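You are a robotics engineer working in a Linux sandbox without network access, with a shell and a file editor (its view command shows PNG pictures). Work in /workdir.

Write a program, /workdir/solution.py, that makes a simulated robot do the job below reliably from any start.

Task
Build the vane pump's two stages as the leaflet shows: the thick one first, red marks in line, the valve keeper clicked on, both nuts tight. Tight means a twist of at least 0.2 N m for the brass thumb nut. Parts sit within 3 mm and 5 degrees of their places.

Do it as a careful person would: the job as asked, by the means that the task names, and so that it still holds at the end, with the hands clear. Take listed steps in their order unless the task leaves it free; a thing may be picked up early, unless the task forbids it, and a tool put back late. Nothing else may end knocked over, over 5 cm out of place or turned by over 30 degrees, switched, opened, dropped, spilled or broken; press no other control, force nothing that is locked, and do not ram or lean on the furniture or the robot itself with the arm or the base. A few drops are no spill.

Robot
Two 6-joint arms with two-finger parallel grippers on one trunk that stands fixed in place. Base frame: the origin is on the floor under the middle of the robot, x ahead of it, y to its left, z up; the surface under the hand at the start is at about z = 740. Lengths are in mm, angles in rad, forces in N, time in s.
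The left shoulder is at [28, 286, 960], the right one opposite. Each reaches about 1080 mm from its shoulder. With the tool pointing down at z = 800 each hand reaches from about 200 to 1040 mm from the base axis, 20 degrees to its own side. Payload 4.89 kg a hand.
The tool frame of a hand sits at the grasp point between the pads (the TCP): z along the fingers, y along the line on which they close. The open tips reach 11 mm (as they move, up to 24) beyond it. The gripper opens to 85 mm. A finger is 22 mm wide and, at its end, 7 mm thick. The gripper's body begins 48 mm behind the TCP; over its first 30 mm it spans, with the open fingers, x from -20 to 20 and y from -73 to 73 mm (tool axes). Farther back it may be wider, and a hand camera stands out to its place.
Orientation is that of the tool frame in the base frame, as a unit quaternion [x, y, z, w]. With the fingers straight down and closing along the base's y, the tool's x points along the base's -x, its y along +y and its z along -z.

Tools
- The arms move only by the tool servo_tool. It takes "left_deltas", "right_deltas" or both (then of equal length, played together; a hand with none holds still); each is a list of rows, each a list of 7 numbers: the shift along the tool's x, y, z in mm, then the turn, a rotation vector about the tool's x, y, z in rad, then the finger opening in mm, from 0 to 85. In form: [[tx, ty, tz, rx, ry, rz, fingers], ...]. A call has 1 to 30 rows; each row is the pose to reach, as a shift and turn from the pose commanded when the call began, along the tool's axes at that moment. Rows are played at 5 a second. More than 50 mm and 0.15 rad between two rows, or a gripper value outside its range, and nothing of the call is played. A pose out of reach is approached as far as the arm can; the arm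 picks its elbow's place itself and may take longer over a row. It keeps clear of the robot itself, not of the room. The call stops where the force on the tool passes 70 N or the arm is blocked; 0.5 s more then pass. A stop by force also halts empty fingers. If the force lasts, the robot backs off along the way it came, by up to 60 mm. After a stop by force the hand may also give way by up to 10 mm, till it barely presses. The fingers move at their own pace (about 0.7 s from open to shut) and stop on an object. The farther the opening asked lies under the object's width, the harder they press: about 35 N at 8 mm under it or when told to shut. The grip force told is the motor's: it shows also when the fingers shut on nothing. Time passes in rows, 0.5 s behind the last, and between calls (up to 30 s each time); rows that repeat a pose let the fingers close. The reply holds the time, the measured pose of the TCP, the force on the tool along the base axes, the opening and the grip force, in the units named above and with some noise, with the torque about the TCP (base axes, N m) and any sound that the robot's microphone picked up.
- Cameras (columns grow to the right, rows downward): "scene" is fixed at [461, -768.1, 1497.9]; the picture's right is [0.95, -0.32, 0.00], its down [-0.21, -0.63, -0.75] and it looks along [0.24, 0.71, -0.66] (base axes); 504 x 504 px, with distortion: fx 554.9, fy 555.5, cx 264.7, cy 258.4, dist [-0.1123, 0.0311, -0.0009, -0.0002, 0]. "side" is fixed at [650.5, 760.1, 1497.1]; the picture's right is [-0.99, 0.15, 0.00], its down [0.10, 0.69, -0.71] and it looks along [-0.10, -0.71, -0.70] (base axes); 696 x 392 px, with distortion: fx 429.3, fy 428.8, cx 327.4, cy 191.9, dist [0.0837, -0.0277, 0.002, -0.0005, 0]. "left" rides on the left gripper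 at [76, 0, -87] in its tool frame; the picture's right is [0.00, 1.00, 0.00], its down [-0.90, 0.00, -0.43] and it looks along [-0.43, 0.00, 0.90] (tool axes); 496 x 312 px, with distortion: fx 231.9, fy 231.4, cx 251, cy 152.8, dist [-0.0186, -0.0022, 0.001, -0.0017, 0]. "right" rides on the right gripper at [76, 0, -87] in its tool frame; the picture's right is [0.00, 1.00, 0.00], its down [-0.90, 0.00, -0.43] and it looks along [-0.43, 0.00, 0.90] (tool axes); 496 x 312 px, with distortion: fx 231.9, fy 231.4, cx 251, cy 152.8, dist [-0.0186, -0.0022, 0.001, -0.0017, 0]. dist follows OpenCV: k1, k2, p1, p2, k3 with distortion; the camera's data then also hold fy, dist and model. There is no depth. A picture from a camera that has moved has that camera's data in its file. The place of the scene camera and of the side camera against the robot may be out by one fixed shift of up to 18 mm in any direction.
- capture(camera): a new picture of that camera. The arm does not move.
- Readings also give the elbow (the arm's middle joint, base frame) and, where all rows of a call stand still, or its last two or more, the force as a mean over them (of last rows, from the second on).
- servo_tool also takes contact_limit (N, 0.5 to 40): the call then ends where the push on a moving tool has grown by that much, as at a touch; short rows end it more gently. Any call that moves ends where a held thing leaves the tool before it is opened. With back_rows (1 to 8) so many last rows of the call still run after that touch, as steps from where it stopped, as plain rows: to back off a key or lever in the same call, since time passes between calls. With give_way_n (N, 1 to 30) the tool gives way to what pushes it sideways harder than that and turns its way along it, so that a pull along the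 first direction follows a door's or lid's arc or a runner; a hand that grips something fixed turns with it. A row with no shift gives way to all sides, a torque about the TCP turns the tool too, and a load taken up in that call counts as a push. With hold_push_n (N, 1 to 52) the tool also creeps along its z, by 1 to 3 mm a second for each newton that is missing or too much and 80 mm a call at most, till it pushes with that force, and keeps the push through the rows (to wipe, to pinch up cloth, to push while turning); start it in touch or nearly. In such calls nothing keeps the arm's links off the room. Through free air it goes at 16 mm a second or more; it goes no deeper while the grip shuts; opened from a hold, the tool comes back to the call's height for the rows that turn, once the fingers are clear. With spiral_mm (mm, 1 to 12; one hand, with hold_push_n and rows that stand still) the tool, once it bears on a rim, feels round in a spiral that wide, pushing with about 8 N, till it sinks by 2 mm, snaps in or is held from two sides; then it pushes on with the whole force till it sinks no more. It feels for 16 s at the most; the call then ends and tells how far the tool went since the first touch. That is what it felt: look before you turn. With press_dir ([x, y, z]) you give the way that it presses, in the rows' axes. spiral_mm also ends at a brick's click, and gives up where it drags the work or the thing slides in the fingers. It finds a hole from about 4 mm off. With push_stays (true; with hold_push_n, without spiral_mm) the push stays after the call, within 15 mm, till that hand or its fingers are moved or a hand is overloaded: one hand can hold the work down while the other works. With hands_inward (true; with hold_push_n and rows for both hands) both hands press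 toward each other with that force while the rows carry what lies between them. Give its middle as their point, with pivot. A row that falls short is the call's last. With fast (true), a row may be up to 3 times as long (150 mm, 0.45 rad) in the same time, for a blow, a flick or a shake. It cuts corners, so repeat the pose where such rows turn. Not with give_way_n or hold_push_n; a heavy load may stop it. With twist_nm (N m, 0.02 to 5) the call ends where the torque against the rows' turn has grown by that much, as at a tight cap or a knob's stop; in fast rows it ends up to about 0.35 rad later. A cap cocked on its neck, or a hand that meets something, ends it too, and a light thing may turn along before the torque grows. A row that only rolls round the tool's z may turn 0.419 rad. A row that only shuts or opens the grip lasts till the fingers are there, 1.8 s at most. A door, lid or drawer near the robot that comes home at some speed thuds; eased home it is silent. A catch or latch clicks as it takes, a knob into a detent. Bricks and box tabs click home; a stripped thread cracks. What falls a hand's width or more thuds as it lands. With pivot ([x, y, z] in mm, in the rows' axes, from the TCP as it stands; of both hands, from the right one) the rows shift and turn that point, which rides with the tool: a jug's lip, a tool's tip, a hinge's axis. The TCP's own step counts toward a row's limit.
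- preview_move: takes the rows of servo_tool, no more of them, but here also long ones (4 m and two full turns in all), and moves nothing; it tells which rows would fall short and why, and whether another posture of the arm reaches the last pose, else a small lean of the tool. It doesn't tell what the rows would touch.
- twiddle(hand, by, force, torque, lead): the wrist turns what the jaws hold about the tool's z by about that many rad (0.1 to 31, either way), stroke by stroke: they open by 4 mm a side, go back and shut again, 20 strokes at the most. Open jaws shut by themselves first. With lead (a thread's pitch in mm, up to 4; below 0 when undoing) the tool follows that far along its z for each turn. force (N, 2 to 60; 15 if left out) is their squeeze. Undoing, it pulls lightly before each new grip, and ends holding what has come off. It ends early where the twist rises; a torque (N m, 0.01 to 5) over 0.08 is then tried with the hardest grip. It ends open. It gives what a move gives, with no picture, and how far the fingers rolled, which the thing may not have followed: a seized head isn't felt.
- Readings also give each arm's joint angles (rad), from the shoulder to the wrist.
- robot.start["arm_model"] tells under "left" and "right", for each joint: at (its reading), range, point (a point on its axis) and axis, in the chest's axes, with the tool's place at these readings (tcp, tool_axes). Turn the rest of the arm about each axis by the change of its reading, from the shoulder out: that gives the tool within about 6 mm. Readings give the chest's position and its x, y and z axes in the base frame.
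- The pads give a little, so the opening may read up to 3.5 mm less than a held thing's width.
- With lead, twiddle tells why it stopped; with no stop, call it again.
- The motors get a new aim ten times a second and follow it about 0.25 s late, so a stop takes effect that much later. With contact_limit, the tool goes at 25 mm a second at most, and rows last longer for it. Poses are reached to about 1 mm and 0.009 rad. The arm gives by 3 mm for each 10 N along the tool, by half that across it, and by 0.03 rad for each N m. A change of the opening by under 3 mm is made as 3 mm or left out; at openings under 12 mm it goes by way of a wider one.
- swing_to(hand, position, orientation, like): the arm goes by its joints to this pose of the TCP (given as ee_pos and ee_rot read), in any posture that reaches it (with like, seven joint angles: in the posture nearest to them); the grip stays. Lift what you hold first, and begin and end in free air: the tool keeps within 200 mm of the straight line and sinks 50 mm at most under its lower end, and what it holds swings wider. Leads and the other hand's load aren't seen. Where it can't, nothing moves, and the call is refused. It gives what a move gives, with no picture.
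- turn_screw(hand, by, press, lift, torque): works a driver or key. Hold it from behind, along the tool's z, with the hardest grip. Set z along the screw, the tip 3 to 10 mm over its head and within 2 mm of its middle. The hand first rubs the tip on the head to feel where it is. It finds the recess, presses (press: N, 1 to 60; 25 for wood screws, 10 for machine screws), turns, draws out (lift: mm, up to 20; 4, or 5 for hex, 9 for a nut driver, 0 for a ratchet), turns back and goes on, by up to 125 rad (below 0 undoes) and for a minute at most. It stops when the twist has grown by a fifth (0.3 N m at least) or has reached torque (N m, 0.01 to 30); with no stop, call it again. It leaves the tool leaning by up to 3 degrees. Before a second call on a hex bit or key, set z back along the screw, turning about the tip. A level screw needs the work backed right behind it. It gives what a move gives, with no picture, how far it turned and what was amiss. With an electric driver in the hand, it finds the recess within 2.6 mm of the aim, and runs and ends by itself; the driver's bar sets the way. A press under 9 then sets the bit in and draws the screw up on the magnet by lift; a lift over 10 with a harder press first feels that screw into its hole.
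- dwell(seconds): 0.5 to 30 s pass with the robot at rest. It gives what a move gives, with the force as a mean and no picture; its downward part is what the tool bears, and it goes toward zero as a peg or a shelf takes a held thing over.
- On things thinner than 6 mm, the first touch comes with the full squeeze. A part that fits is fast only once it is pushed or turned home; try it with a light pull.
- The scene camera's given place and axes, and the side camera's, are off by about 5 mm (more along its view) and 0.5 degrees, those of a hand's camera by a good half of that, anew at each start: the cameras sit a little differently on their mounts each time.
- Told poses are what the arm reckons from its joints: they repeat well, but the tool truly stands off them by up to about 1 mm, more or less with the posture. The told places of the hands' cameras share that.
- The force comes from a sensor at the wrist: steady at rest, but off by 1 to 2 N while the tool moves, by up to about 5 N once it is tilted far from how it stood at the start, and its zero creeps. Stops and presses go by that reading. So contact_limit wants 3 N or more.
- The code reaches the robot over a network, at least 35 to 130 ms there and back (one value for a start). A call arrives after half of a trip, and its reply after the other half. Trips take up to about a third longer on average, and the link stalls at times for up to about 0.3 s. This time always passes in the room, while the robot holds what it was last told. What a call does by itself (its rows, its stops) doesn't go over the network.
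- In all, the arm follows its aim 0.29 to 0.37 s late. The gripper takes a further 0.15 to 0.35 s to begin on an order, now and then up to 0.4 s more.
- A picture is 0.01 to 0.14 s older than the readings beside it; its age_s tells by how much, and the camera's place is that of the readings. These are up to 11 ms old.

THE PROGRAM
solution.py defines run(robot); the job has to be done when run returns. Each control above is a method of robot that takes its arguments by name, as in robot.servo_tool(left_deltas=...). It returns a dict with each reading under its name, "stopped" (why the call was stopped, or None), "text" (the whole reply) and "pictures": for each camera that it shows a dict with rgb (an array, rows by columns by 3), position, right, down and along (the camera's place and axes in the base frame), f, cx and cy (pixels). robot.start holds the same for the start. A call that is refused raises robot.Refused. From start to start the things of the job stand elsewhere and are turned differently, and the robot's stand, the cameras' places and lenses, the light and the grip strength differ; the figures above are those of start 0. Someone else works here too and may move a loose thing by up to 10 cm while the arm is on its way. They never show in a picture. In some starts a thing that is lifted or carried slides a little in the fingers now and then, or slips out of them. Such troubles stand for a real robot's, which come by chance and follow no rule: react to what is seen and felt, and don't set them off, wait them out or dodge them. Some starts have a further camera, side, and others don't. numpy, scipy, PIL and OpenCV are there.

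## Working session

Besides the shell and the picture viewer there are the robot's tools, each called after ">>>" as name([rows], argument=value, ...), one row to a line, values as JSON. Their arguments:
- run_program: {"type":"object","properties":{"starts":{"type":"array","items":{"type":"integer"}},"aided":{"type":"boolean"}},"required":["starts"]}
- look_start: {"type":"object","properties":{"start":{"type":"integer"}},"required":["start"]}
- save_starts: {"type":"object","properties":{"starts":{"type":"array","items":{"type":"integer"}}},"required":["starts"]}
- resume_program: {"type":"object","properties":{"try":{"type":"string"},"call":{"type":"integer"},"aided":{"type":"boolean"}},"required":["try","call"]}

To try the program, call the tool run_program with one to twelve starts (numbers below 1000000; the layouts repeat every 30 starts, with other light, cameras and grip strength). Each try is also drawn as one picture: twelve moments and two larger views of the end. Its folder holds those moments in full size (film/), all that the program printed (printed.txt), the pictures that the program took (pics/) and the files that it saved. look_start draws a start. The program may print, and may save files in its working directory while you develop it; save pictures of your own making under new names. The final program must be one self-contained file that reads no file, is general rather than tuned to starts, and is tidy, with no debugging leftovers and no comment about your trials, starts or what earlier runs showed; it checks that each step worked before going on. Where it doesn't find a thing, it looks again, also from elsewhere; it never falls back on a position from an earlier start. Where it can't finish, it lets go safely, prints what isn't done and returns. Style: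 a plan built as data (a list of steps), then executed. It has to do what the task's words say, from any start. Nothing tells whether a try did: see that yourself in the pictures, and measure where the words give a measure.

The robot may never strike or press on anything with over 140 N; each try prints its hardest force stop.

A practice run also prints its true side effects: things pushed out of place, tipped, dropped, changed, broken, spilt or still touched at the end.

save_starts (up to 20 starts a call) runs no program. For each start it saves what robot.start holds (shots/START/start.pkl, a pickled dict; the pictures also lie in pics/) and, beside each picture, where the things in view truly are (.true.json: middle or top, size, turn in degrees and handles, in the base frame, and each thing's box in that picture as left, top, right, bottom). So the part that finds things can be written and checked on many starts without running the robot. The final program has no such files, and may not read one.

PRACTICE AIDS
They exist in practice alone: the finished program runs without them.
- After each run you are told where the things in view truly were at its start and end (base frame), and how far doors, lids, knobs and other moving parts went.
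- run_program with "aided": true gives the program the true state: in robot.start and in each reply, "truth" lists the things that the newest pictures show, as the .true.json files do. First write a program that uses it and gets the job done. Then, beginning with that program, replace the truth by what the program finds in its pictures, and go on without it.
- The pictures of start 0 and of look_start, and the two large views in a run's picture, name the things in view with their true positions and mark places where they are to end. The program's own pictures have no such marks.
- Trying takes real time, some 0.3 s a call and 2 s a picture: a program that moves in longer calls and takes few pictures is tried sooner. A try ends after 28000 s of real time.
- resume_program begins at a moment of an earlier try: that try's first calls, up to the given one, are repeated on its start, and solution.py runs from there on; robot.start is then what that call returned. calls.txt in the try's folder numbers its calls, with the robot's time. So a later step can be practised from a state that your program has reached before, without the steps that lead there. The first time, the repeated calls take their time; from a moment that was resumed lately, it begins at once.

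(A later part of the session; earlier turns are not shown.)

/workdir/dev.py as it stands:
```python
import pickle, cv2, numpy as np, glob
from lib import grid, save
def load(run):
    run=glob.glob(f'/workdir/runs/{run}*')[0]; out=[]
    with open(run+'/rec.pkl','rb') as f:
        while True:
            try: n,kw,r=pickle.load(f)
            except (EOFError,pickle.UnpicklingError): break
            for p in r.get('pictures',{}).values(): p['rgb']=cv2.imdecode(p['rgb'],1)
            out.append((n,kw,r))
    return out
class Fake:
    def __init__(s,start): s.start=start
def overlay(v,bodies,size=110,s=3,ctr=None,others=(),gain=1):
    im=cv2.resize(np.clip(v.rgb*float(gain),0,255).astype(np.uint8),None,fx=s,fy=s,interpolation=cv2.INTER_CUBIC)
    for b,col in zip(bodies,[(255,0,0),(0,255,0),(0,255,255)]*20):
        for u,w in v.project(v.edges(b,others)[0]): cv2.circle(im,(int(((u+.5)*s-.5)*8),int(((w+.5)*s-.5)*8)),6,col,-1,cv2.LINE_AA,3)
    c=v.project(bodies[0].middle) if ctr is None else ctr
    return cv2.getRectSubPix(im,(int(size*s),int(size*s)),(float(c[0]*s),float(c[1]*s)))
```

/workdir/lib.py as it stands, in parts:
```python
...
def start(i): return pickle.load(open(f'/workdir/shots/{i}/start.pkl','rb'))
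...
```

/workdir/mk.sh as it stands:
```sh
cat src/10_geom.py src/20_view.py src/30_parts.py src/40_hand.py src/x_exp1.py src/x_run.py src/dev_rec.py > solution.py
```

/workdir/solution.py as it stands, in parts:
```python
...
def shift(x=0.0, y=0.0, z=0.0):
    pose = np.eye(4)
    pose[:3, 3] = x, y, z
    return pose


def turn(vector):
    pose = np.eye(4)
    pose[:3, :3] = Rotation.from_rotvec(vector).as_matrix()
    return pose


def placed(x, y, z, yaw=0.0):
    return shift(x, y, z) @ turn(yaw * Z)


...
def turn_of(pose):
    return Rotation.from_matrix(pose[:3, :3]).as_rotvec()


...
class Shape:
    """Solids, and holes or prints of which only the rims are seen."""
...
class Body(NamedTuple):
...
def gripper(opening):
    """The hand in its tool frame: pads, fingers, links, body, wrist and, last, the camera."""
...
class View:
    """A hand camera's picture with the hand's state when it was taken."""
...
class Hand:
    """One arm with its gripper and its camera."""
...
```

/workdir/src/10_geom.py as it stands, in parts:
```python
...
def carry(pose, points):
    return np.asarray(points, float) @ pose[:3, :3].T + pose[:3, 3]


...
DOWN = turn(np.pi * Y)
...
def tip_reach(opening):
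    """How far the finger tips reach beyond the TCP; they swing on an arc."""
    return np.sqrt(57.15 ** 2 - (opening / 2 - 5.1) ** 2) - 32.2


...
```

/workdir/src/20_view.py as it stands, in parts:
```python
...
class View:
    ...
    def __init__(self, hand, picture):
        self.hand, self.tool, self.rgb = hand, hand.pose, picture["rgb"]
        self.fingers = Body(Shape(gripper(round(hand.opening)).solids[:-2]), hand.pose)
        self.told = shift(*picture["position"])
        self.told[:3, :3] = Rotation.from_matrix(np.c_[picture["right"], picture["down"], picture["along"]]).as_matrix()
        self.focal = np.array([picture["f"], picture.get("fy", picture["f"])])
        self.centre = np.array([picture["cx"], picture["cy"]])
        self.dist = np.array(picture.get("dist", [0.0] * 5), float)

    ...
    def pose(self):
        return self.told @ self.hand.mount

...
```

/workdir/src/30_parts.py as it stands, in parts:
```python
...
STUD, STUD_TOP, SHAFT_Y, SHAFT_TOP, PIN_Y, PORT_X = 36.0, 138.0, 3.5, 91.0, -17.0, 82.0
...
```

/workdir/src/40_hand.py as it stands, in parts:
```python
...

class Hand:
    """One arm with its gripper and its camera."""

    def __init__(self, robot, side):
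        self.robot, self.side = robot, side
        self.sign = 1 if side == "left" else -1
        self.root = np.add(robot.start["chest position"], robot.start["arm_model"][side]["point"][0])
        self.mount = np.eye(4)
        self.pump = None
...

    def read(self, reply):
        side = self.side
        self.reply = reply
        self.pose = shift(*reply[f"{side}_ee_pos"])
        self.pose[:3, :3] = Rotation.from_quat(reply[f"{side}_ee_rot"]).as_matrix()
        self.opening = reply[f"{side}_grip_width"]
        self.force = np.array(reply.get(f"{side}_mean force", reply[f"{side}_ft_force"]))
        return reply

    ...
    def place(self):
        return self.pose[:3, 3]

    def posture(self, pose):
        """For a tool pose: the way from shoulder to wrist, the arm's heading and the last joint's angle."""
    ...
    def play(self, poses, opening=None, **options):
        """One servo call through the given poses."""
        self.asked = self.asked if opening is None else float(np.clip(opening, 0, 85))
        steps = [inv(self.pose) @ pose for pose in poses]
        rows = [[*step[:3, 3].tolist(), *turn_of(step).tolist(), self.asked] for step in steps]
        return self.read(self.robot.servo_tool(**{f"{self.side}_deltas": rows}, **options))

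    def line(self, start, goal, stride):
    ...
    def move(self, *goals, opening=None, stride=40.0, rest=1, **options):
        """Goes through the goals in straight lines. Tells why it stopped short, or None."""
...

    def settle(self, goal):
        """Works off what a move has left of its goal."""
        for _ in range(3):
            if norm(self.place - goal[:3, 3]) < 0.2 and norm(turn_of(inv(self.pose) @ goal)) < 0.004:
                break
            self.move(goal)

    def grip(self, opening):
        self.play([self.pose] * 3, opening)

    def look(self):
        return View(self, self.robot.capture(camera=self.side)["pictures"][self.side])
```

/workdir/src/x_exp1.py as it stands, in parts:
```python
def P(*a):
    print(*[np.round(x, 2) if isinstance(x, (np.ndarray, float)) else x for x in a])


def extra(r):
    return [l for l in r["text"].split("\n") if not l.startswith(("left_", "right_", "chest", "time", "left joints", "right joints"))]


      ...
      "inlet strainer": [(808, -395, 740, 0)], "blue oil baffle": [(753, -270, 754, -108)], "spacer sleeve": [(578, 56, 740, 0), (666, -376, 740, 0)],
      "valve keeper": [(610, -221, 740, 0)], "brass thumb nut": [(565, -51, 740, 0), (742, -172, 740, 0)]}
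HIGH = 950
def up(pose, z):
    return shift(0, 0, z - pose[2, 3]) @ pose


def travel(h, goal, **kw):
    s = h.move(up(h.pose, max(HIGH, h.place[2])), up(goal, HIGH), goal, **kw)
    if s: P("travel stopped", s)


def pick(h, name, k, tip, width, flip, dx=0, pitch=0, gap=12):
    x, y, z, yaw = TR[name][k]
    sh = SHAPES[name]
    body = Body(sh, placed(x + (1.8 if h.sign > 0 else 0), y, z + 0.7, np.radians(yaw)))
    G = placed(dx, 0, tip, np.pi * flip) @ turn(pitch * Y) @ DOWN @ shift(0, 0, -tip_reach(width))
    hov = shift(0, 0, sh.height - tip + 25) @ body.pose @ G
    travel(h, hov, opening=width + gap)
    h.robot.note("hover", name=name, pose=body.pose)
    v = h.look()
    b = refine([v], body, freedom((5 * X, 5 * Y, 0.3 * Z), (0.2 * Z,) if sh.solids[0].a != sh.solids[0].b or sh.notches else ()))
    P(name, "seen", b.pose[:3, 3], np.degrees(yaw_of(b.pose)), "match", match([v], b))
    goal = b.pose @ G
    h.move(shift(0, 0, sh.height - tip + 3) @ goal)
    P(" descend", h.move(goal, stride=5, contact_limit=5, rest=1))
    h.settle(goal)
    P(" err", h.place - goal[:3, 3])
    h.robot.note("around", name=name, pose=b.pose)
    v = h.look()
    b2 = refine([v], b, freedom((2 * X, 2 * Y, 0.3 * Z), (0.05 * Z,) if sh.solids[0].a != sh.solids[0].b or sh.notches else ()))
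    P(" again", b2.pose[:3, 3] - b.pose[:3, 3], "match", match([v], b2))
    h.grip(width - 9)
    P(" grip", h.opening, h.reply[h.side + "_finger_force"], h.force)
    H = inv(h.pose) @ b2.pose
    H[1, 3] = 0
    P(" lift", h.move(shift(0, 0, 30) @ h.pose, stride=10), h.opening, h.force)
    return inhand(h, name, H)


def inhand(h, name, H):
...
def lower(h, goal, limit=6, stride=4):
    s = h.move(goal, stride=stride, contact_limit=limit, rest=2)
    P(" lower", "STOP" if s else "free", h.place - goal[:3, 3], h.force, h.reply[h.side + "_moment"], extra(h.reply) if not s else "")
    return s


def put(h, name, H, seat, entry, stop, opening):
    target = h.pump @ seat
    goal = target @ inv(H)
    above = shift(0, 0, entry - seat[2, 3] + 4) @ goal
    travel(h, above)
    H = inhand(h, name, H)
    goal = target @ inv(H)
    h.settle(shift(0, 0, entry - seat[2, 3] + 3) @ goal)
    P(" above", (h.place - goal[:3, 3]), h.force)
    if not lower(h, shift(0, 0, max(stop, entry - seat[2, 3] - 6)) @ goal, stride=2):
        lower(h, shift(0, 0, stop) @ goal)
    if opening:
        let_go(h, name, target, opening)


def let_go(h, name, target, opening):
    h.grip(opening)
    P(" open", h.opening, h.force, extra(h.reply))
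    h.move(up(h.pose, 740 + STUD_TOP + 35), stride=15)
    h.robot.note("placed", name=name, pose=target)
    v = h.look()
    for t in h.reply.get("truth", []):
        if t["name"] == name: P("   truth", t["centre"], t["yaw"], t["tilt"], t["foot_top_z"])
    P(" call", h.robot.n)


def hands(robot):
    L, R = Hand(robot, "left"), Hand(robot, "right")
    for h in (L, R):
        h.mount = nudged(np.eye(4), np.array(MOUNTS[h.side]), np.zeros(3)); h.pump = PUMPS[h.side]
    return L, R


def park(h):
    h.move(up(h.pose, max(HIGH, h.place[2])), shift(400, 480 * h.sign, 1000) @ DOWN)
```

```bash
cd /workdir; cat > t3.py <<'E'
import solution as S, numpy as np
from lib import *
from dev import *
np.set_printoptions(precision=2,suppress=True,linewidth=150)
A=[]
for i in range(30):
    st=start(i)
    for side in ('left','right'):
        h=S.Hand(Fake(st),side); v=S.View(h,st['pictures'][side]); C=np.linalg.inv(h.pose)@v.told
        A.append(np.r_[C[:3,3],S.turn_of(C)*1000])
A=np.array(A); print(A.mean(0),A.std(0))
R=load('007')
for n,kw,r in R[:4]:
    if n=='servo_tool': print(n,list(r.keys()), list(r['pictures'].keys())); print(r['text'][:1500]); break
E
python t3.py; head -30 runs/007_start0/calls.txt | cut -c1-200; tail -3 runs/007_start0/calls.txt | cut -c1-200
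```

```text
[  76.33   -0.01  -87.34 -349.03 -348.85 1542.42] [0.45 0.43 0.31 1.15 1.06 1.04]
servo_tool ['stopped', 'text', 'time', 'left_ee_pos', 'left_ee_rot', 'left_ft_force', 'left_moment', 'left_grip_width', 'left_finger_force', 'left_joint angles', 'left_elbow', 'right_ee_pos', 'right_ee_rot', 'right_ft_force', 'right_moment', 'right_grip_width', 'right_finger_force', 'right_joint angles', 'right_elbow', "right joints allow a turn about the tool's z of", 'chest position', 'chest axes', 'truth', 'pictures'] []
time: 2.6
left_ee_pos: [535.5, 166.7, 1046.9]
left_ee_rot: [0.0, 1.0, -0.001, 0.001]
left_ft_force: [-0.2, 0.0, 0.6]
left_moment: [0.01, -0.03, 0.0]
left_grip_width: 85.1
left_finger_force: 0.1
left_joint angles: [0.237, 0.096, 0.0, 1.717, 1.815, 1.571, 0.237]
left_elbow: [98.2, 404.0, 1382.9]
right_ee_pos: [399.7, -480.2, 999.8]
right_ee_rot: [-0.001, 1.0, 0.002, 0.002]
right_ft_force: [-0.2, -0.1, 0.1]
right_moment: [0.0, -0.04, 0.0]
right_grip_width: 85.1
right_finger_force: 0.0
right_joint angles: [-0.578, -0.382, 0.0, 2.244, 1.864, 1.567, -0.579]
right_elbow: [-69.0, -328.0, 1354.0]
right joints allow a turn about the tool's z of: [3.491, -2.443]
chest position: [0.1, 0.1, 960.0]
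chest axes: [[1.0, 0.0, 0.0], [0.0, 1.0, 0.0], [0.0, 0.0, 1.0]]
1 2.6 s servo_tool
2 7.4 s servo_tool
3 7.5 s capture
4 8.7 s servo_tool
5 10.3 s servo_tool
6 11.5 s servo_tool
7 12.7 s servo_tool
8 13.8 s servo_tool
9 13.9 s capture
10 15.8 s servo_tool
11 17.6 s servo_tool
12 17.6 s capture
13 23.0 s servo_tool
14 25.4 s servo_tool
15 25.4 s capture
16 26.7 s servo_tool
17 28.3 s servo_tool
18 30.1 s servo_tool
19 31.3 s servo_tool
20 31.4 s capture
21 35.4 s servo_tool
22 35.5 s capture
23 36.7 s servo_tool
24 38.3 s servo_tool
25 39.5 s servo_tool
26 40.6 s servo_tool
27 41.8 s servo_tool
28 41.9 s capture
29 43.7 s servo_tool
30 45.5 s servo_tool
60 93.3 s servo_tool
61 95.3 s servo_tool
62 95.4 s capture
```

```bash
cd /workdir; python - <<'E'
import re
s=open('src/40_hand.py').read()
s=s.replace('''class Hand:''','''CAMERA = shift(76.3, 0, -87.3) @ turn(-0.445 * Y) @ turn(np.pi / 2 * Z)


class Hand:''')
s=s.replace('''    def read(self, reply):
        side = self.side
        self.reply = reply
        self.pose = shift(*reply[f"{side}_ee_pos"])
        self.pose[:3, :3] = Rotation.from_quat(reply[f"{side}_ee_rot"]).as_matrix()
''','''    def read(self, reply, aim=None):
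        """Takes in a reply. The pose aimed at is finer than the reading, as long as the two agree."""
        side = self.side
        self.reply = reply
        self.pose = shift(*reply[f"{side}_ee_pos"])
        self.pose[:3, :3] = Rotation.from_quat(reply[f"{side}_ee_rot"]).as_matrix()
        if aim is not None and norm(aim[:3, 3] - self.place) < 2 and norm(turn_of(inv(aim) @ self.pose)) < 0.015:
            self.pose = aim
''')
s=s.replace('''        return self.read(self.robot.servo_tool(**{f"{self.side}_deltas": rows}, **options))
''','''        reply = self.robot.servo_tool(**{f"{self.side}_deltas": rows}, **options)
        return self.read(reply, None if reply["stopped"] or "hold_push_n" in options else poses[-1])
''')
s=s[:s.index('    def settle')]+s[s.index('    def grip'):]
s=s.replace('''        return View(self, self.robot.capture(camera=self.side)["pictures"][self.side])
''','''        view = View(self, self.robot.capture(camera=self.side)["pictures"][self.side])
        self.pose = view.tool
        return view
''')
open('src/40_hand.py','w').write(s)
s=open('src/20_view.py').read()
s=s.replace('''        self.hand, self.tool, self.rgb = hand, hand.pose, picture["rgb"]
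        self.fingers = Body(Shape(gripper(round(hand.opening)).solids[:-2]), hand.pose)
''','''        self.hand, self.rgb = hand, picture["rgb"]
''')
s=s.replace('''        self.focal =''','''        self.tool = self.told @ inv(CAMERA)
        self.fingers = Body(Shape(gripper(round(hand.opening)).solids[:-2]), self.tool)
        self.focal =''')
open('src/20_view.py','w').write(s)
s=open('src/x_exp1.py').read()
s=s.replace('    h.settle(goal)\n','')
a=s.index('def put('); b=s.index('def let_go')
s=s[:a]+'''def seek(h, force=10, wide=3):
    z = h.place[2]
    r = h.play([h.pose] * 3, hold_push_n=force, spiral_mm=wide, press_dir=(h.pose[:3, :3].T @ -Z).tolist())
    P("  spiral", z - h.place[2], h.force, r["stopped"], extra(r))


def put(h, name, H, seat, entry, stop, opening):
    target = h.pump @ seat
    goal = target @ inv(H)
    above = shift(0, 0, entry - seat[2, 3] + 10) @ goal
    travel(h, above)
    H = inhand(h, name, H)
    goal = target @ inv(H)
    P(" above", (h.place - goal[:3, 3]), h.force)
    h.move(shift(0, 0, entry - seat[2, 3] + 3) @ goal)
    if lower(h, shift(0, 0, max(stop, entry - seat[2, 3] - 6)) @ goal, stride=2):
        h.look(); P("  true at", h.place - goal[:3, 3])
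        seek(h)
        h.look(); P("  true at", h.place - goal[:3, 3])
        goal = shift(*(h.place - goal[:3, 3])[:2], 0) @ goal
    lower(h, shift(0, 0, stop) @ goal)
    if opening:
        let_go(h, name, target, opening)


'''+s[b:]
open('src/x_exp1.py','w').write(s)
E
cat > src/x_run.py <<'E'


def run(robot):
    L, R = hands(robot)
    H = pick(R, "long vane", 1, 16, 5, 0, dx=4.7, pitch=-0.096)
    put(R, "long vane", H, placed(14.3, 3.5, 28), 54, 12, 14)
    park(R)
    H = pick(L, "black middle plate", 0, 2, 58, 0)
    put(L, "black middle plate", H, placed(0, 0, 54), 138, -2, 70)
E
sed -n '/^def run/,$p' runs/007_start0/solution.py | head -20; cat runs/007_start0/printed.txt; sh mk.sh; python -c "
import solution as S; print(S.turn_of(S.CAMERA), S.CAMERA)"
```

```text
def run(robot):
    L, R = hands(robot)
    park(R)
    H = pick(L, "thick stator", 0, 15, 58, 1)
    put(L, "thick stator", H, placed(0, 0, 28), STUD_TOP, -2, 70)
    H = pick(L, "thick rotor", 0, 17, 36, 1)
    put(L, "thick rotor", H, placed(0, SHAFT_Y, 28), SHAFT_TOP, 10.5, 44)
    park(L)
    H = pick(R, "long vane", 0, 16, 5, 0, dx=-4.5)
    put(R, "long vane", H, placed(-14.3, SHAFT_Y, 28), 54, 11.5, 14)


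# ---- development recorder
import pickle as _pickle


class _Rec:
    def __init__(self, robot):
        self._r, self.start, self.Refused, self.n = robot, robot.start, robot.Refused, 0
        self._f = open("rec.pkl", "wb")
thick stator seen [795.69  75.9  741.06] 88.1 match 0.62
 descend None
 err [ 0.11 -0.2   0.02]
 again [-0.06  0.02  0.2 ] match 0.64
 grip 58.1 28.9 [-0.03 -0.26  1.11]
 lift None 58.1 [ 0.4 -0.2 -6.6]
 in hand [ 0.22  0.   34.73] -> [-0.28  0.96 34.88] [ 0.   -0.11  0.25] match 0.62
 in hand [-0.28  0.96 34.88] -> [-0.05 -0.34 34.82] [ 0.    0.14 -0.15] match 0.6
 above [1.1000e-01 1.3000e-01 1.1301e+02] [ 0.2 -0.5 -6. ]
 lower STOP [-0.29  0.73  5.01] [-0.9  0.6 -6.8] [0.14, 0.08, 0.05] 
 open 70.7 [ 0.37 -0.14 -1.6 ] ['heard: thud']
   truth [670.0, 20.0, 781.0] -89.0 0 [768.0, 794.0]
 call 20
thick rotor seen [744.02 375.64 740.73] -115.69 match 0.72
 descend None
 err [ 0.68 -0.04 -0.71]
 again [0.05 0.29 0.14] match 0.66
 grip 35.3 28.7 [ 0.07 -0.3   0.24]
 lift None 35.3 [ 1.  -0.9 -2. ]
 in hand [ 0.13  0.   39.72] -> [ 0.28 -0.61 39.4 ] [-0.   -0.27  0.01] match 0.64
 in hand [ 0.28 -0.61 39.4 ] -> [ 1.   -0.91 39.21] [-0.    0.18 -0.02] match 0.52
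 above [-0.23  0.53 66.12] [ 0.3  0.1 -0.9]
 lower free [ 0.27  0.23 -0.18] [-0.27  2.4  -0.67] [0.06, 0.05, 0.0] []
 lower free [-0.03  0.33  0.22] [0.36 4.12 0.09] [0.06, 0.05, -0.01] []
 open 44.1 [ 0.3   0.18 -0.07] []
   truth [674.0, 20.0, 781.0] -90.0 0 [768.0, 794.0]
 call 41
long vane seen [ 483.32 -171.92  748.7 ] -72.59 match 0.6
 descend None
 err [-0.17 -0.38  0.2 ]
 again [-0.27 -0.19 -0.01] match 0.53
 grip 5.3 32.2 [ 0.44 -0.02  0.26]
 lift None 4.9 [ 0.7 -0.6 -0.8]
 in hand [-4.88  0.   41.32] -> [-5.45 -0.12 41.31] [-0.   -0.11  0.  ] match 0.31
 in hand [-5.45 -0.12 41.31] -> [-5.66 -0.21 41.27] [-0.    0.01 -0.04] match 0.3
 above [-1.000e-02 -3.300e-01  2.939e+01] [ 1.3 -4.4  1.3]
 lower STOP [-0.31 -0.23  8.79] [ 0.4  0.1 -0.1] [-0.03, 0.03, 0.02] 
 open 14.1 [ 0.45 -0.8   0.07] []
   truth [673.0, 35.0, 781.0] -89.0 0 [768.0, 793.0]
   truth [495.0, -210.0, 761.0] -73.0 0 [748.0, 773.0]
 call 62
[-0.34897947 -0.34897947  1.54247857] [[ 2.00419829e-16 -9.02610665e-01 -4.30457880e-01  7.63000000e+01]
 [ 1.00000000e+00  2.22044605e-16  0.00000000e+00  0.00000000e+00]
 [ 9.55808500e-17 -4.30457880e-01  9.02610665e-01 -8.73000000e+01]
 [ 0.00000000e+00  0.00000000e+00  0.00000000e+00  1.00000000e+00]]
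```

```bash
cd /workdir; cat > src/x_run.py <<'E'


def run(robot):
    L, R = hands(robot)
    h = R
    h.grip(5)
    for dy, opening in ((3.5, 5), (3.5, 12)):
        h.grip(opening)
        for depth in (15, 30, 40, 50, 58, 64, 70, 76):
            def at(x): return h.pump @ placed(x, dy, STUD_TOP - depth + tip_reach(5), np.pi) @ DOWN
            if depth == 15: travel(h, at(-70))
            h.move(at(-66))
            s = h.move(at(-41), stride=2, contact_limit=3)
            h.look()
            P(opening, depth, "half width", -39 - carry(inv(h.pump), h.place)[0], h.force, bool(s))
            h.move(at(-66))
    h.move(up(h.pose, HIGH))
E
sh mk.sh
```

```text
(no output)
```

>>> resume_program(try="007_start0", call=62, aided=true)

```text
start 0: the program ran to its end; ended at 197 s after 71 calls; force stops 0; side effects: none; picture: runs/010_start0/film.png
truly, at the start (base frame, mm): thick stator middle [794.0, 77.0, 753.0], turned 89.0 degrees; thick rotor middle [742.0, 375.0, 753.0], turned -115.0 degrees; long vane middle [483.0, -172.0, 761.0], turned -73.0 degrees; long vane middle [495.0, -210.0, 761.0], turned -73.0 degrees; thin stator middle [489.0, 97.0, 749.0], turned 104.0 degrees; thin rotor middle [610.0, 193.0, 749.0], turned -106.0 degrees; short vane middle [609.0, -363.0, 749.0], turned -20.0 degrees; short vane middle [676.0, -195.0, 749.0], turned 0.0 degrees; black middle plate middle [712.0, 251.0, 745.0], turned 8.0 degrees; silver end plate middle [527.0, 326.0, 755.0], turned 4.0 degrees; exhaust valve middle [487.0, 0.0, 745.0], turned 132.0 degrees; inlet strainer middle [808.0, -395.0, 755.0], turned 89.0 degrees; blue oil baffle middle [753.0, -270.0, 756.0], turned -108.0 degrees; spacer sleeve middle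 [578.0, 56.0, 753.0], turned -20.0 degrees; spacer sleeve middle [666.0, -376.0, 753.0], turned 99.0 degrees; valve keeper middle [610.0, -221.0, 746.0], turned 62.0 degrees
truly, at the end (base frame, mm): thick stator middle [670.0, 20.0, 781.0], turned -89.0 degrees; thick rotor middle [674.0, 20.0, 781.0], turned -90.0 degrees; long vane middle [673.0, 35.0, 781.0], turned -89.0 degrees; long vane middle [495.0, -210.0, 761.0], turned -73.0 degrees; thin stator middle [489.0, 97.0, 749.0], turned 104.0 degrees; thin rotor middle [610.0, 193.0, 749.0], turned -106.0 degrees; short vane middle [609.0, -363.0, 749.0], turned -20.0 degrees; short vane middle [676.0, -195.0, 749.0], turned 0.0 degrees; black middle plate middle [712.0, 251.0, 745.0], turned 8.0 degrees; silver end plate middle [527.0, 326.0, 755.0], turned 4.0 degrees; exhaust valve middle [487.0, 0.0, 745.0], turned 132.0 degrees; inlet strainer middle [808.0, -395.0, 755.0], turned 89.0 degrees; blue oil baffle middle [753.0, -270.0, 756.0], turned -108.0 degrees; spacer sleeve middle [578.0, 56.0, 753.0], turned -20.0 degrees; spacer sleeve middle [666.0, -376.0, 753.0], turned 99.0 degrees; valve keeper middle [610.0, -221.0, 746.0], turned 62.0 degrees
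5 15 half width 10.33 [ 0.4  0.7 -0.4] True
5 30 half width 10.59 [ 0.8  1.  -0.1] True
5 40 half width 10.42 [0.5 0.9 0. ] True
5 50 half width 10.73 [-0.2  0.6  0. ] True
5 58 half width 11.08 [-0.1  0.3  0.3] True
5 64 half width 12.38 [-0.1  0.   0.4] True
5 70 half width 15.22 [ 0.1 -0.5  0.1] True
5 76 half width 15.41 [ 0.3  0.3 -0.1] True
12 15 half width 9.42 [ 0.   0.2 -0.4] True
12 30 half width 8.72 [ 0.2  0.1 -0.7] True
12 40 half width 8.85 [-0.7  0.2  0.5] True
12 50 half width 8.97 [-0.5  0.5  0.4] True
12 58 half width 9.13 [-0.2  1.   0.1] True
12 64 half width 9.66 [-0.6  0.   0.4] True
12 70 half width 9.42 [-0.4 -0.2  0.6] True
12 76 half width 10.47 [0.4 0.7 0.1] True
```

```bash
cd /workdir; python - <<'E'
s=open('src/x_exp1.py').read()
s=s.replace("def pick(h, name, k, tip, width, flip, dx=0, pitch=0, gap=12):","def pick(h, name, k, tip, width, seat, dx=0, pitch=0, gap=12, flips=(0, 1)):")
s=s.replace('''    G = placed(dx, 0, tip, np.pi * flip) @ turn(pitch * Y) @ DOWN @ shift(0, 0, -tip_reach(width))
''','''    G = min((shift(dx, 0, tip) @ turn(pitch * Y) @ turn(np.pi * flip * Z) @ DOWN @ shift(0, 0, -tip_reach(width)) for flip in flips),
            key=lambda G: max(abs(h.posture(body.pose @ G)[2]), abs(h.posture(h.pump @ seat @ G)[2])))
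''')
s=s.replace('''def hands(''','''def both(h, name, k, tip, width, seat, entry, stop, opening, **kw):
    H = pick(h, name, k, tip, width, seat, **kw)
    put(h, name, H, seat, entry, stop, opening)
    return H


def hands(''')
open('src/x_exp1.py','w').write(s)
E
cat > src/x_run.py <<'E'


def run(robot):
    L, R = hands(robot)
    both(R, "long vane", 1, 17, 5, placed(14.3, 3.5, 28), 54, 11, 12, dx=3.2, pitch=-0.035)
    park(R)
    both(L, "black middle plate", 0, 2, 58, placed(0, 0, 54), 138, -2, 70)
    both(L, "thin stator", 0, 7, 58, placed(0, 0, 64), 138, -2, 70)
    both(L, "thin rotor", 0, 10, 36, placed(0, 3.5, 64), 91, 9.5, 44)
    park(L)
    both(R, "short vane", 0, 9, 5, placed(14.3, 3.5, 64), 82, 10.5, 12, dx=3.2, pitch=-0.035)
    both(R, "short vane", 1, 9, 5, placed(-14.3, 3.5, 64, np.pi), 82, 10.5, 12, dx=3.2, pitch=-0.035)
    park(R)
    both(L, "silver end plate", 0, 2, 58, placed(0, 0, 82), 138, -2, 70)
    both(L, "exhaust valve", 0, 4, 12, placed(0, -17, 94), 112, -2, 22)
    park(L)
E
sh mk.sh
```

```text
(no output)
```

>>> resume_program(try="007_start0", call=62, aided=true)

```text
start 0: the program ran to its end; ended at 326 s after 138 calls; force stops 0; side effects: none; picture: runs/011_start0/film.png
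truly, at the start (base frame, mm): thick stator middle [794.0, 77.0, 753.0], turned 89.0 degrees; thick rotor middle [742.0, 375.0, 753.0], turned -115.0 degrees; long vane middle [483.0, -172.0, 761.0], turned -73.0 degrees; long vane middle [495.0, -210.0, 761.0], turned -73.0 degrees; thin stator middle [489.0, 97.0, 749.0], turned 104.0 degrees; thin rotor middle [610.0, 193.0, 749.0], turned -106.0 degrees; short vane middle [609.0, -363.0, 749.0], turned -20.0 degrees; short vane middle [676.0, -195.0, 749.0], turned 0.0 degrees; black middle plate middle [712.0, 251.0, 745.0], turned 8.0 degrees; silver end plate middle [527.0, 326.0, 755.0], turned 4.0 degrees; exhaust valve middle [487.0, 0.0, 745.0], turned 132.0 degrees; inlet strainer middle [808.0, -395.0, 755.0], turned 89.0 degrees; blue oil baffle middle [753.0, -270.0, 756.0], turned -108.0 degrees; spacer sleeve middle [578.0, 56.0, 753.0], turned -20.0 degrees; spacer sleeve middle [666.0, -376.0, 753.0], turned 99.0 degrees; valve keeper middle [610.0, -221.0, 746.0], turned 62.0 degrees
truly, at the end (base frame, mm): thick stator middle [670.0, 20.0, 781.0], turned -89.0 degrees; thick rotor middle [673.0, 20.0, 781.0], turned -90.0 degrees; long vane middle [673.0, 5.0, 781.0], turned -90.0 degrees; thin stator middle [670.0, 20.0, 813.0], turned -90.0 degrees; thin rotor middle [526.0, 194.0, 749.0], turned -103.0 degrees; short vane middle [674.0, 6.0, 813.0], turned -91.0 degrees; black middle plate middle [670.0, 20.0, 799.0], turned -91.0 degrees; silver end plate middle [670.0, 21.0, 837.0], turned -91.0 degrees; exhaust valve middle [654.0, 21.0, 839.0], turned 41.0 degrees; inlet strainer middle [808.0, -395.0, 755.0], turned 89.0 degrees; blue oil baffle middle [753.0, -270.0, 756.0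], turned -108.0 degrees; spacer sleeve middle [578.0, 56.0, 753.0], turned -20.0 degrees; spacer sleeve middle [666.0, -376.0, 753.0], turned 99.0 degrees; valve keeper middle [610.0, -221.0, 746.0], turned 62.0 degrees; brass thumb nut middle [744.0, -176.0, 748.0], turned 31.0 degrees; brass thumb nut middle [565.0, -51.0, 748.0], turned -153.0 degrees
.02] match 0.6
 grip 5.3 32.3 [0.76 0.92 0.11]
 lift None 5.3 [ 0.8  0.4 -0.4]
 in hand [ 3.04  0.   33.94] -> [ 2.95  0.05 33.96] [-0.    0.06  0.  ] match 0.52
 in hand [ 2.95  0.05 33.96] -> [3.900e+00 1.000e-02 3.413e+01] [ 0.    0.06 -0.  ] match 0.46
 above [-0.3   1.28 27.65] [0.5 1.1 0.5]
 lower free [0. 0. 0.] [0.88 0.5  0.49] [-0.09, 0.12, 0.01] []
 lower free [0. 0. 0.] [0.46 0.61 0.55] [-0.12, 0.01, 0.01] []
 open 12.2 [0.44 0.69 0.54] []
   truth [674.0, 6.0, 813.0] -91.0 0 [804.0, 821.0]
   truth [676.0, -195.0, 749.0] 0.0 0 [740.0, 757.0]
 call 88
short vane seen [ 676.48 -194.11  740.69] 1.11 match 0.63
 descend None
 err [0. 0. 0.]
 again [0.54 0.08 0.  ] match 0.56
 grip 5.3 32.1 [0.41 0.88 0.21]
 lift None 5.3 [0.5 0.7 0. ]
 in hand [ 3.36  0.   33.69] -> [ 3.47  0.   33.69] [ 0.    0.1  -0.01] match 0.52
 in hand [ 3.47  0.   33.69] -> [ 3.6  -0.04 33.68] [ 0.    0.02 -0.01] match 0.57
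 above [-0.14 -0.61 28.59] [-0.4 -0.2  0.4]
 lower free [0. 0. 0.] [ 0.36  0.11 -0.23] [-0.11, 0.09, 0.02] []
 lower free [0. 0. 0.] [ 0.33  0.16 -0.05] [-0.08, 0.03, 0.02] []
 open 12.2 [ 0.4   0.33 -0.09] []
   truth [674.0, 6.0, 813.0] -91.0 0 [804.0, 821.0]
   truth [674.0, 34.0, 813.0] 90.0 0 [804.0, 821.0]
 call 104
silver end plate seen [529.88 325.65 740.9 ] 3.97 match 0.68
 descend None
 err [0. 0. 0.]
 again [0.23 0.17 0.12] match 0.68
 grip 58.1 35.0 [ 0.49 -1.21  1.26]
 lift None 58.1 [ 0.8 -0.3 -1.5]
 in hand [ 0.04  0.   21.23] -> [-0.17  0.2  21.51] [-0.   -0.24  0.02] match 0.66
 in hand [-0.17  0.2  21.51] -> [-0.3   0.14 21.69] [ 0.    0.09 -0.2 ] match 0.48
 above [ 0.11 -0.33 64.92] [ 0.8 -1.3 -1. ]
 lower free [0. 0. 0.] [ 1.13 -1.68 -0.89] [0.22, 0.16, 0.01] []
 lower STOP [-0.64 -0.29 37.24] [ 1.1 -1.2  1.5] [0.18, 0.14, 0.01] 
 open 70.3 [ 1.02 -0.94  0.78] []
   truth [670.0, 20.0, 837.0] -90.0 0 [822.0, 852.0]
 call 121
exhaust valve seen [489.71  -0.94 740.71] 0.0 match 0.61
 descend None
 err [0. 0. 0.]
 again [0.16 0.08 0.07] match 0.5
 grip 12.5 30.1 [ 0.46 -0.49  0.88]
 lift None 12.5 [ 1.1 -1.2 -0.8]
 in hand [-0.52  0.   29.09] -> [-1.3   0.09 29.17] [-0.    0.01  0.  ] match 0.41
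 in hand [-1.3   0.09 29.17] -> [-0.88  0.21 29.25] [0.   0.01 0.  ] match 0.39
 above [ 0.2   1.37 28.08] [ 0.7 -1.   0.9]
 lower free [0. 0. 0.] [ 1.04 -2.5   1.76] [0.12, 0.06, 0.0] []
 lower free [0. 0. 0.] [ 0.1  -0.16  3.1 ] [0.05, 0.12, 0.0] []
 open 22.4 [ 0.65 -0.44  0.53] []
   truth [654.0, 21.0, 839.0] 41.0 0 [834.0, 845.0]
 call 137
```

```bash
cd /workdir; head -52 runs/011_start0/printed.txt | grep -v "descend\| err "
```

```text
long vane seen [ 494.46 -209.86  748.7 ] -73.59 match 0.53
 again [-0.29  0.06 -0.01] match 0.44
 grip 5.3 32.4 [ 0.67 -0.26  0.05]
 lift None 5.3 [ 0.3  0.  -0.2]
 in hand [-4.28  0.   42.23] -> [-4.2  -0.06 42.24] [-0.   -0.04 -0.06] match 0.43
 in hand [-4.2  -0.06 42.24] -> [-4.54 -0.14 42.2 ] [ 0.    0.02 -0.02] match 0.23
 above [-0.66  1.26 35.15] [ 1.1 -0.6 -0.1]
 lower free [0. 0. 0.] [ 0.63 -0.23  0.1 ] [0.05, 0.08, 0.0] []
 lower free [0. 0. 0.] [0.81 0.19 0.53] [-0.04, 0.1, 0.0] []
 open 12.2 [ 0.37 -0.09  0.79] []
   truth [673.0, 5.0, 781.0] -90.0 0 [768.0, 793.0]
 call 17
black middle plate seen [714.51 250.9  740.59] 7.61 match 0.7
 again [ 0.12 -0.12  0.35] match 0.68
 grip 58.1 30.3 [ 0.11 -0.19  1.02]
 lift None 58.1 [ 0.7  0.1 -3.2]
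 in hand [-0.77  0.   21.28] -> [-0.79  0.15 21.44] [ 0.   -0.11 -0.06] match 0.7
 in hand [-0.79  0.15 21.44] -> [-0.84  0.13 21.56] [ 0.   -0.05  0.06] match 0.65
 above [-9.000e-02  8.000e-02  9.454e+01] [ 0.8 -0.7 -3.4]
 lower free [0. 0. 0.] [ 0.19 -3.18 -1.38] [0.02, 0.1, 0.01] []
 lower STOP [-6.600e-01 -2.000e-02  6.807e+01] [ 0.2 -1.7 -3.7] [0.14, 0.04, 0.0] 
 open 70.3 [ 0.52 -0.65 -0.91] []
   truth [670.0, 20.0, 799.0] -91.0 0 [794.0, 804.0]
 call 34
thin stator seen [490.45  95.83 740.81] 103.94 match 0.62
 again [-0.05 -0.07  0.08] match 0.72
 grip 58.1 27.9 [ 0.37 -0.4   0.71]
 lift None 58.1 [ 0.2  0.2 -4. ]
 in hand [-0.09  0.   26.32] -> [-0.1   0.09 26.4 ] [0.   0.02 0.06] match 0.64
 in hand [-0.1   0.09 26.4 ] -> [-0.08  0.18 26.4 ] [0.   0.12 0.03] match 0.64
 above [ 1.51  0.96 82.84] [ 0.9 -0.2 -3.5]
 lower STOP [-1.21  0.16  4.73] [ 0.2  0.3 -5. ] [0.04, 0.13, 0.02] 
  true at [-3.000e-02 -0.000e+00  7.261e+01]
  spiral 72.48 [0.17 0.24 0.7 ] stopped in row 3 (left hand): it sank and bears again, or is held from two sides; the commanded pose is now the measured one ['the left tool went since the first touch: [-0.5, 0.2, -53.8]', 'stopped in row 3 (left hand): it sank and bears again, or is held from two sides; the commanded pose is now the measured one']
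  true at [-0.5   0.2  -0.09]
 lower STOP [-1.    0.35  2.13] [-0.65  0.64  0.61] [0.01, 0.01, 0.04] 
 open 70.7 [ 0.07 -0.23 -0.26] []
   truth [670.0, 19.0, 813.0] -90.0 0 [804.0, 822.0]
 call 54
thin rotor seen [612.1  191.92 740.7 ] -103.48 match 0.01
 again [-0.76 -0.84  0.  ] match 0.01
 grip 27.0 0.0 [ 0.55 -0.32  0.05]
 lift None 27.0 [ 0.8 -0.3  0.2]
 in hand [-0.99  0.   33.7 ] -> [-1.69 -0.   33.56] [0.   0.03 0.  ] match 0.02
```

```bash
cd /workdir; python - <<'E'
s=open('src/x_exp1.py').read()
a=s.index('    if lower(h, shift(0, 0, max(stop'); b=s.index('    if opening:\n')
s=s[:a]+'''    t = h.reply["time"]
    seek(h, push)
    h.look(); P("  true at", h.place - goal[:3, 3], h.reply["time"] - t)
'''+s[b:]
s=s.replace("def put(h, name, H, seat, entry, stop, opening):","def put(h, name, H, seat, entry, push, opening):")
s=s.replace('''    P(" descend", h.move(goal, stride=5, contact_limit=5, rest=1))
    P(" err", h.place - goal[:3, 3])
''','''    if h.move(goal, stride=5, contact_limit=5, rest=1): P(" descend stopped", h.place - goal[:3, 3])
''')
s=s.replace('"brass thumb nut": [(565, -51, 740, 0), (742, -172, 740, 0)]','"brass thumb nut": [(565, -51, 740, 0), (744, -176, 740, 0)]')
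s=s.replace('r["stopped"], extra(r))','extra(r))')
open('src/x_exp1.py','w').write(s)
E
cat > src/x_run.py <<'E'


def run(robot):
    L, R = hands(robot)
    both(R, "valve keeper", 0, 3, 14, placed(0, -17, 105), 112, 8, 0)
    for f in (15, 25, 35):
        R.play([R.pose] * 5, hold_push_n=f); P(f, R.force, extra(R.reply)); R.look(); P(R.place)
    let_go(R, "valve keeper", R.pump, 24)
    both(R, "spacer sleeve", 0, 12, 14, placed(36, 0, 94), 138, 8, 22)
    both(R, "spacer sleeve", 1, 12, 14, placed(-36, 0, 94), 138, 8, 22)
    both(R, "blue oil baffle", 0, -1, 44, placed(0, 0, 120), 138, 8, 54)
    both(R, "brass thumb nut", 0, 5, 26, placed(36, 0, 124), 138, 5, 0)
E
sh mk.sh; tail -1 runs/011_start0/calls.txt
```

```text
200 326.1 s servo_tool
```

>>> resume_program(try="011_start0", call=200, aided=true)

```text
start 0: the program ran to its end; ended at 473 s after 84 calls; force stops 0; side effects: vp nut1 is still touched; picture: runs/012_start0/film.png
truly, at the start (base frame, mm): thick stator middle [794.0, 77.0, 753.0], turned 89.0 degrees; thick rotor middle [742.0, 375.0, 753.0], turned -115.0 degrees; long vane middle [483.0, -172.0, 761.0], turned -73.0 degrees; long vane middle [495.0, -210.0, 761.0], turned -73.0 degrees; thin stator middle [489.0, 97.0, 749.0], turned 104.0 degrees; thin rotor middle [610.0, 193.0, 749.0], turned -106.0 degrees; short vane middle [609.0, -363.0, 749.0], turned -20.0 degrees; short vane middle [676.0, -195.0, 749.0], turned 0.0 degrees; black middle plate middle [712.0, 251.0, 745.0], turned 8.0 degrees; silver end plate middle [527.0, 326.0, 755.0], turned 4.0 degrees; exhaust valve middle [487.0, 0.0, 745.0], turned 132.0 degrees; inlet strainer middle [808.0, -395.0, 755.0], turned 89.0 degrees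; blue oil baffle middle [753.0, -270.0, 756.0], turned -108.0 degrees; spacer sleeve middle [578.0, 56.0, 753.0], turned -20.0 degrees; spacer sleeve middle [666.0, -376.0, 753.0], turned 99.0 degrees; valve keeper middle [610.0, -221.0, 746.0], turned 62.0 degrees
truly, at the end (base frame, mm): thick stator middle [670.0, 20.0, 781.0], turned -89.0 degrees; thick rotor middle [673.0, 20.0, 781.0], turned -90.0 degrees; long vane middle [673.0, 5.0, 781.0], turned -90.0 degrees; thin stator middle [670.0, 19.0, 813.0], turned -90.0 degrees; thin rotor middle [526.0, 194.0, 749.0], turned -103.0 degrees; short vane middle [674.0, 6.0, 813.0], turned -91.0 degrees; black middle plate middle [670.0, 20.0, 799.0], turned -91.0 degrees; silver end plate middle [671.0, 21.0, 837.0], turned -90.0 degrees; exhaust valve middle [655.0, 21.0, 839.0], turned 42.0 degrees; inlet strainer middle [808.0, -395.0, 755.0], turned 89.0 degrees; blue oil baffle middle [670.0, 19.0, 862.0], turned -90.0 degrees; spacer sleeve middle [670.0, -16.0, 847.0], turned -111.0 degrees; spacer sleeve middle [670.0, 56.0, 847.0], turned 19.0 degrees; brass thumb nut middle [744.0, -176.0, 748.0], turned 31.0 degrees; brass thumb nut middle [670.0, -16.0, 878.0], turned 118.0 degrees; pump leaflet middle [958.0, -39.0, 873.0], turned -86.0 degrees
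t touch: [-0.4, -1.4, 0.0]', 'stopped in row 3 (right hand): it sank and bears again, or is held from two sides; the commanded pose is now the measured one']
  true at [-0.58 -1.75 -0.17] 9.5
 open 22.4 [1.18 0.62 0.1 ] []
   truth [670.0, -16.0, 847.0] -112.0 0 [834.0, 860.0]
   truth [666.0, -376.0, 753.0] 99.0 0 [740.0, 766.0]
 call 38
spacer sleeve seen [ 667.08 -375.38  740.65] 0.0 match 0.68
 again [ 0.06  0.03 -0.05] match 0.61
 grip 13.7 28.4 [0.55 0.77 1.03]
 lift None 13.7 [ 0.5 -0.2 -0.3]
 in hand [ 0.11  0.   36.91] -> [ 0.2   0.16 37.06] [ 0.   -0.08 -0.  ] match 0.32
 in hand [ 0.2   0.16 37.06] -> [-0.    0.4  37.28] [-0.   -0.06 -0.  ] match 0.3
 above [-0.98  0.16 53.97] [ 0.  -0.1 -0.2]
  spiral 48.03 [ 0.32 -0.52  4.92] ['the right tool went since the first touch: [-0.4, -2.1, -0.2]', 'stopped in row 3 (right hand): it sank and bears again, or is held from two sides; the commanded pose is now the measured one']
  true at [-0.51 -2.47 -0.49] 9.0
 open 22.4 [ 0.29  0.47 -0.07] []
   truth [670.0, -16.0, 847.0] -112.0 0 [834.0, 860.0]
   truth [670.0, 56.0, 847.0] 19.0 0 [834.0, 860.0]
 call 54
blue oil baffle seen [ 752.92 -268.94  754.54] -107.91 match 0.78
 again [ 0.14  0.02 -0.09] match 0.73
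 grip 44.1 34.3 [ 0.37 -0.2   0.09]
 lift None 44.1 [ 0.2 -0.1 -1. ]
 in hand [ 0.08  0.   21.6 ] -> [ 0.05  0.5  21.85] [ 0.   -0.11 -0.03] match 0.72
 in hand [ 0.05  0.5  21.85] -> [-0.08  0.52 21.91] [ 0.    0.05 -0.05] match 0.67
 above [ 0.22  0.43 27.51] [ 0.3  0.4 -0.4]
  spiral 21.66 [-0.47 -0.19  5.65] ['the right tool went since the first touch: [-1.6, -1.0, 0.0]', 'stopped in row 3 (right hand): it sank and bears again, or is held from two sides; the commanded pose is now the measured one']
  true at [-1.49 -0.82 -0.23] 7.0
 open 54.0 [ 0.37  0.13 -0.75] []
   truth [670.0, 19.0, 862.0] -90.0 0 [860.0, 864.0]
 call 71
brass thumb nut seen [566.47 -50.68 740.71] 0.0 match 0.75
 again [ 0.87 -0.08  0.08] match 0.65
 grip 25.5 34.8 [0.44 0.12 0.33]
 lift None 25.5 [ 0.8 -0.3 -0.9]
 in hand [-0.85  0.   29.33] -> [-0.74  0.19 29.43] [-0.   -0.22  0.  ] match 0.48
 in hand [-0.74  0.19 29.43] -> [-0.67  0.36 29.62] [-0.  0.  0.] match 0.54
 above [-0.43  0.15 23.98] [-0.1 -0.4 -0.8]
  spiral 11.47 [-0.13 -0.92  2.66] ['the right tool went since the first touch: [0.5, -2.3, -7.5]', 'stopped in row 3 (right hand): it sank and bears again, or is held from two sides; the commanded pose is now the measured one']
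  true at [ 0.14 -2.14  5.96] 4.8
```

```bash
cd /workdir; head -32 runs/012_start0/printed.txt | cut -c1-260; python - <<'E'
from dev import *
R=load('012')
for n,kw,r in R[-3:]:
    for t in r.get('truth',[]):
        if 'nut' in t['name'] or 'keep' in t['name'] or 'leaf' in t['name']: print(t)
E
```

```text
valve keeper seen [ 609.4  -219.78  740.65] 0.0 match 0.74
 again [-0.16 -0.05 -0.02] match 0.46
 grip 14.1 23.9 [0.97 0.55 0.7 ]
 lift None 14.1 [0.4 0.2 0. ]
 in hand [-0.05  0.   28.13] -> [ 6.50e-01 -1.00e-02  2.83e+01] [ 0.   -0.02 -0.  ] match 0.28
 in hand [ 6.50e-01 -1.00e-02  2.83e+01] -> [ 2.400e-01 -1.000e-02  2.834e+01] [ 0.    0.04 -0.  ] match 0.25
 above [-0.88 -0.17 18.21] [ 0.  -0.1  0.3]
  spiral 8.99 [0.53 0.39 7.48] ['the right tool went since the first touch: [0.7, 2.2, 0.0]', 'stopped in row 3 (right hand): it sank and bears again, or is held from two sides; the commanded pose is now the measured one']
  true at [0.81 1.9  1.6 ] 7.6
15 [-1.67 -1.84 12.23] []
[654.1  22.8 874.9]
25 [-3.49 -2.26 19.45] []
[654.09  23.28 869.91]
35 [-4.27 -1.42 25.72] ['heard: snap']
[654.08  23.12 861.21]
 open 24.3 [0.3  0.16 0.07] ['heard: pop']
   truth [655.0, 21.0, 853.0] -20.0 0 [847.0, 859.0]
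 call 22
spacer sleeve seen [577.77  56.78 740.69] 0.0 match 0.67
 again [-0.14 -0.3  -0.02] match 0.6
 grip 13.3 25.9 [0.28 0.36 0.65]
 lift None 13.3 [ 0.7  0.1 -0.7]
 in hand [ 0.21  0.   36.82] -> [ 0.33  0.17 36.96] [ 0.   -0.25  0.  ] match 0.37
 in hand [ 0.33  0.17 36.96] -> [ 0.1   0.38 37.1 ] [-0.   -0.11  0.  ] match 0.26
 above [ 0.53  1.03 54.12] [ 1.   0.1 -0.3]
  spiral 47.65 [ 0.67 -2.72  4.41] ['the right tool went since the first touch: [-0.4, -1.4, 0.0]', 'stopped in row 3 (right hand): it sank and bears again, or is held from two sides; the commanded pose is now the measured one']
  true at [-0.58 -1.75 -0.17] 9.5
 open 22.4 [1.18 0.62 0.1 ] []
   truth [670.0, -16.0, 847.0] -112.0 0 [834.0, 860.0]
   truth [666.0, -376.0, 753.0] 99.0 0 [740.0, 766.0]
 call 38
spacer sleeve seen [ 667.08 -375.38  740.65] 0.0 match 0.68
{'name': 'valve keeper', 'centre': [655.0, 21.0, 853.0], 'size': [14.0, 14.0, 12.0], 'yaw': -20.0, 'tilt': 0, 'foot_top_z': [847.0, 859.0]}
{'name': 'brass thumb nut', 'centre': [744.0, -176.0, 748.0], 'size': [26.0, 25.0, 16.0], 'yaw': 31.0, 'tilt': 0, 'foot_top_z': [740.0, 756.0]}
{'name': 'valve keeper', 'centre': [655.0, 21.0, 853.0], 'size': [14.0, 14.0, 12.0], 'yaw': -20.0, 'tilt': 0, 'foot_top_z': [847.0, 859.0]}
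{'name': 'brass thumb nut', 'centre': [744.0, -176.0, 748.0], 'size': [26.0, 25.0, 16.0], 'yaw': 31.0, 'tilt': 0, 'foot_top_z': [740.0, 756.0]}
{'name': 'valve keeper', 'centre': [655.0, 21.0, 853.0], 'size': [14.0, 14.0, 12.0], 'yaw': -20.0, 'tilt': 0, 'foot_top_z': [847.0, 859.0]}
{'name': 'brass thumb nut', 'centre': [744.0, -176.0, 748.0], 'size': [26.0, 25.0, 16.0], 'yaw': 31.0, 'tilt': 0, 'foot_top_z': [740.0, 756.0]}
```

View /workdir/runs/012_start0/film.png

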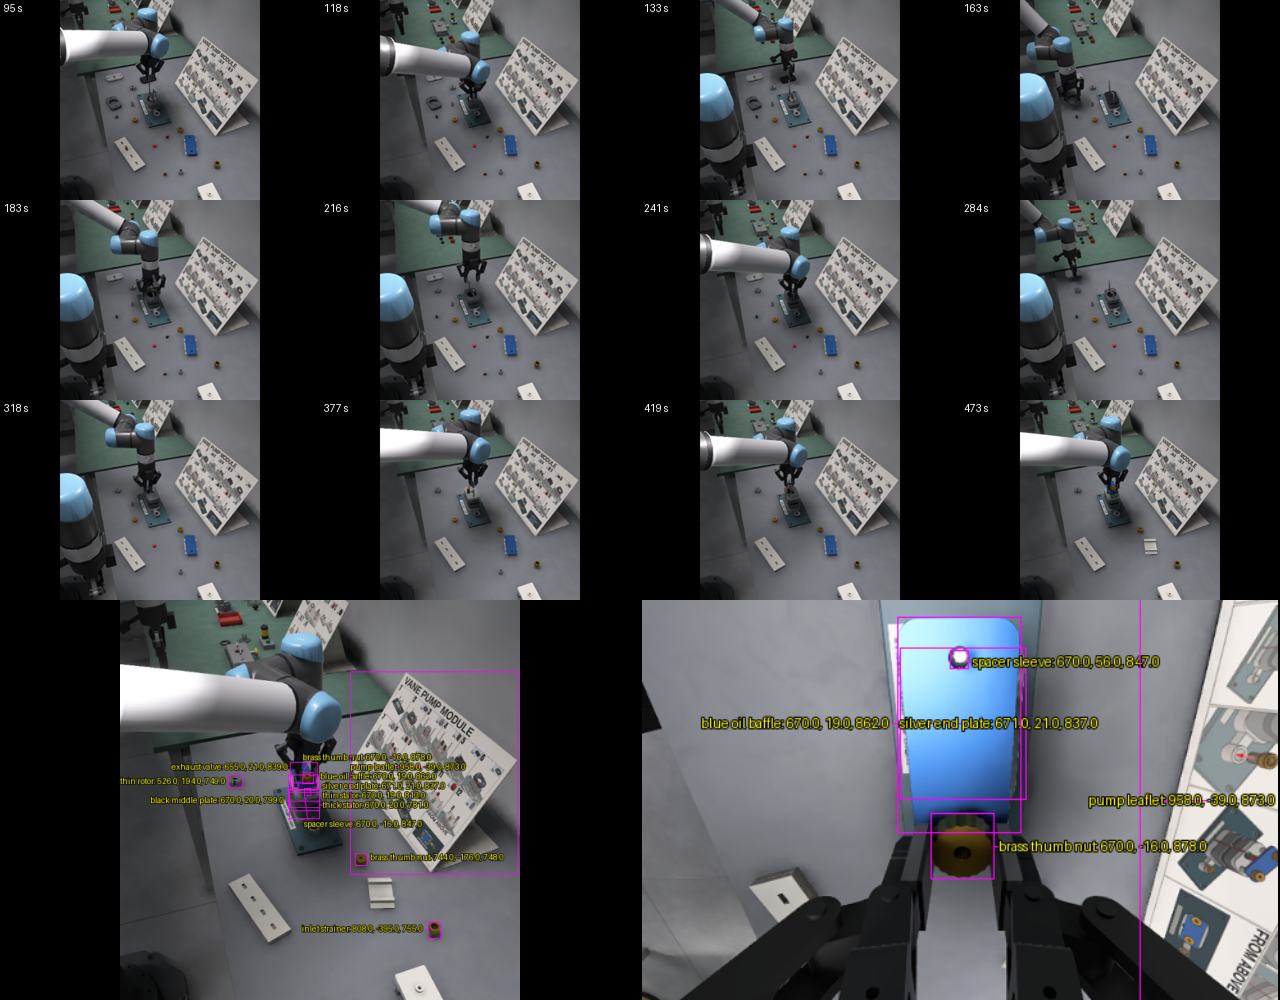

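```bash
cd /workdir; cat > src/x_run.py <<'E'


def show(h, word):
    h.look()
    h.play([h.pose])
    P([(t["centre"], t["yaw"], t["foot_top_z"]) for t in h.reply.get("truth", []) if word in t["name"]], h.place)


def run(robot):
    L, R = hands(robot)
    h = R
    h.look()
    h.move(shift(-0.14, 2.14, 0) @ h.pose)
    show(h, "nut")
    for by in (6.28, 12.56, 31, 31):
        t = h.reply["time"]
        r = h.read(robot.twiddle(hand="right", by=by, lead=1.0, torque=0.3))
        P(r["time"] - t, extra(r), h.opening, h.force, r["right_moment"], h.posture(h.pose)[2])
        h.asked = h.opening
        show(h, "nut")
        if r["stopped"]: break
E
sh mk.sh; tail -1 runs/012_start0/calls.txt
```

```text
284 473.4 s capture
```

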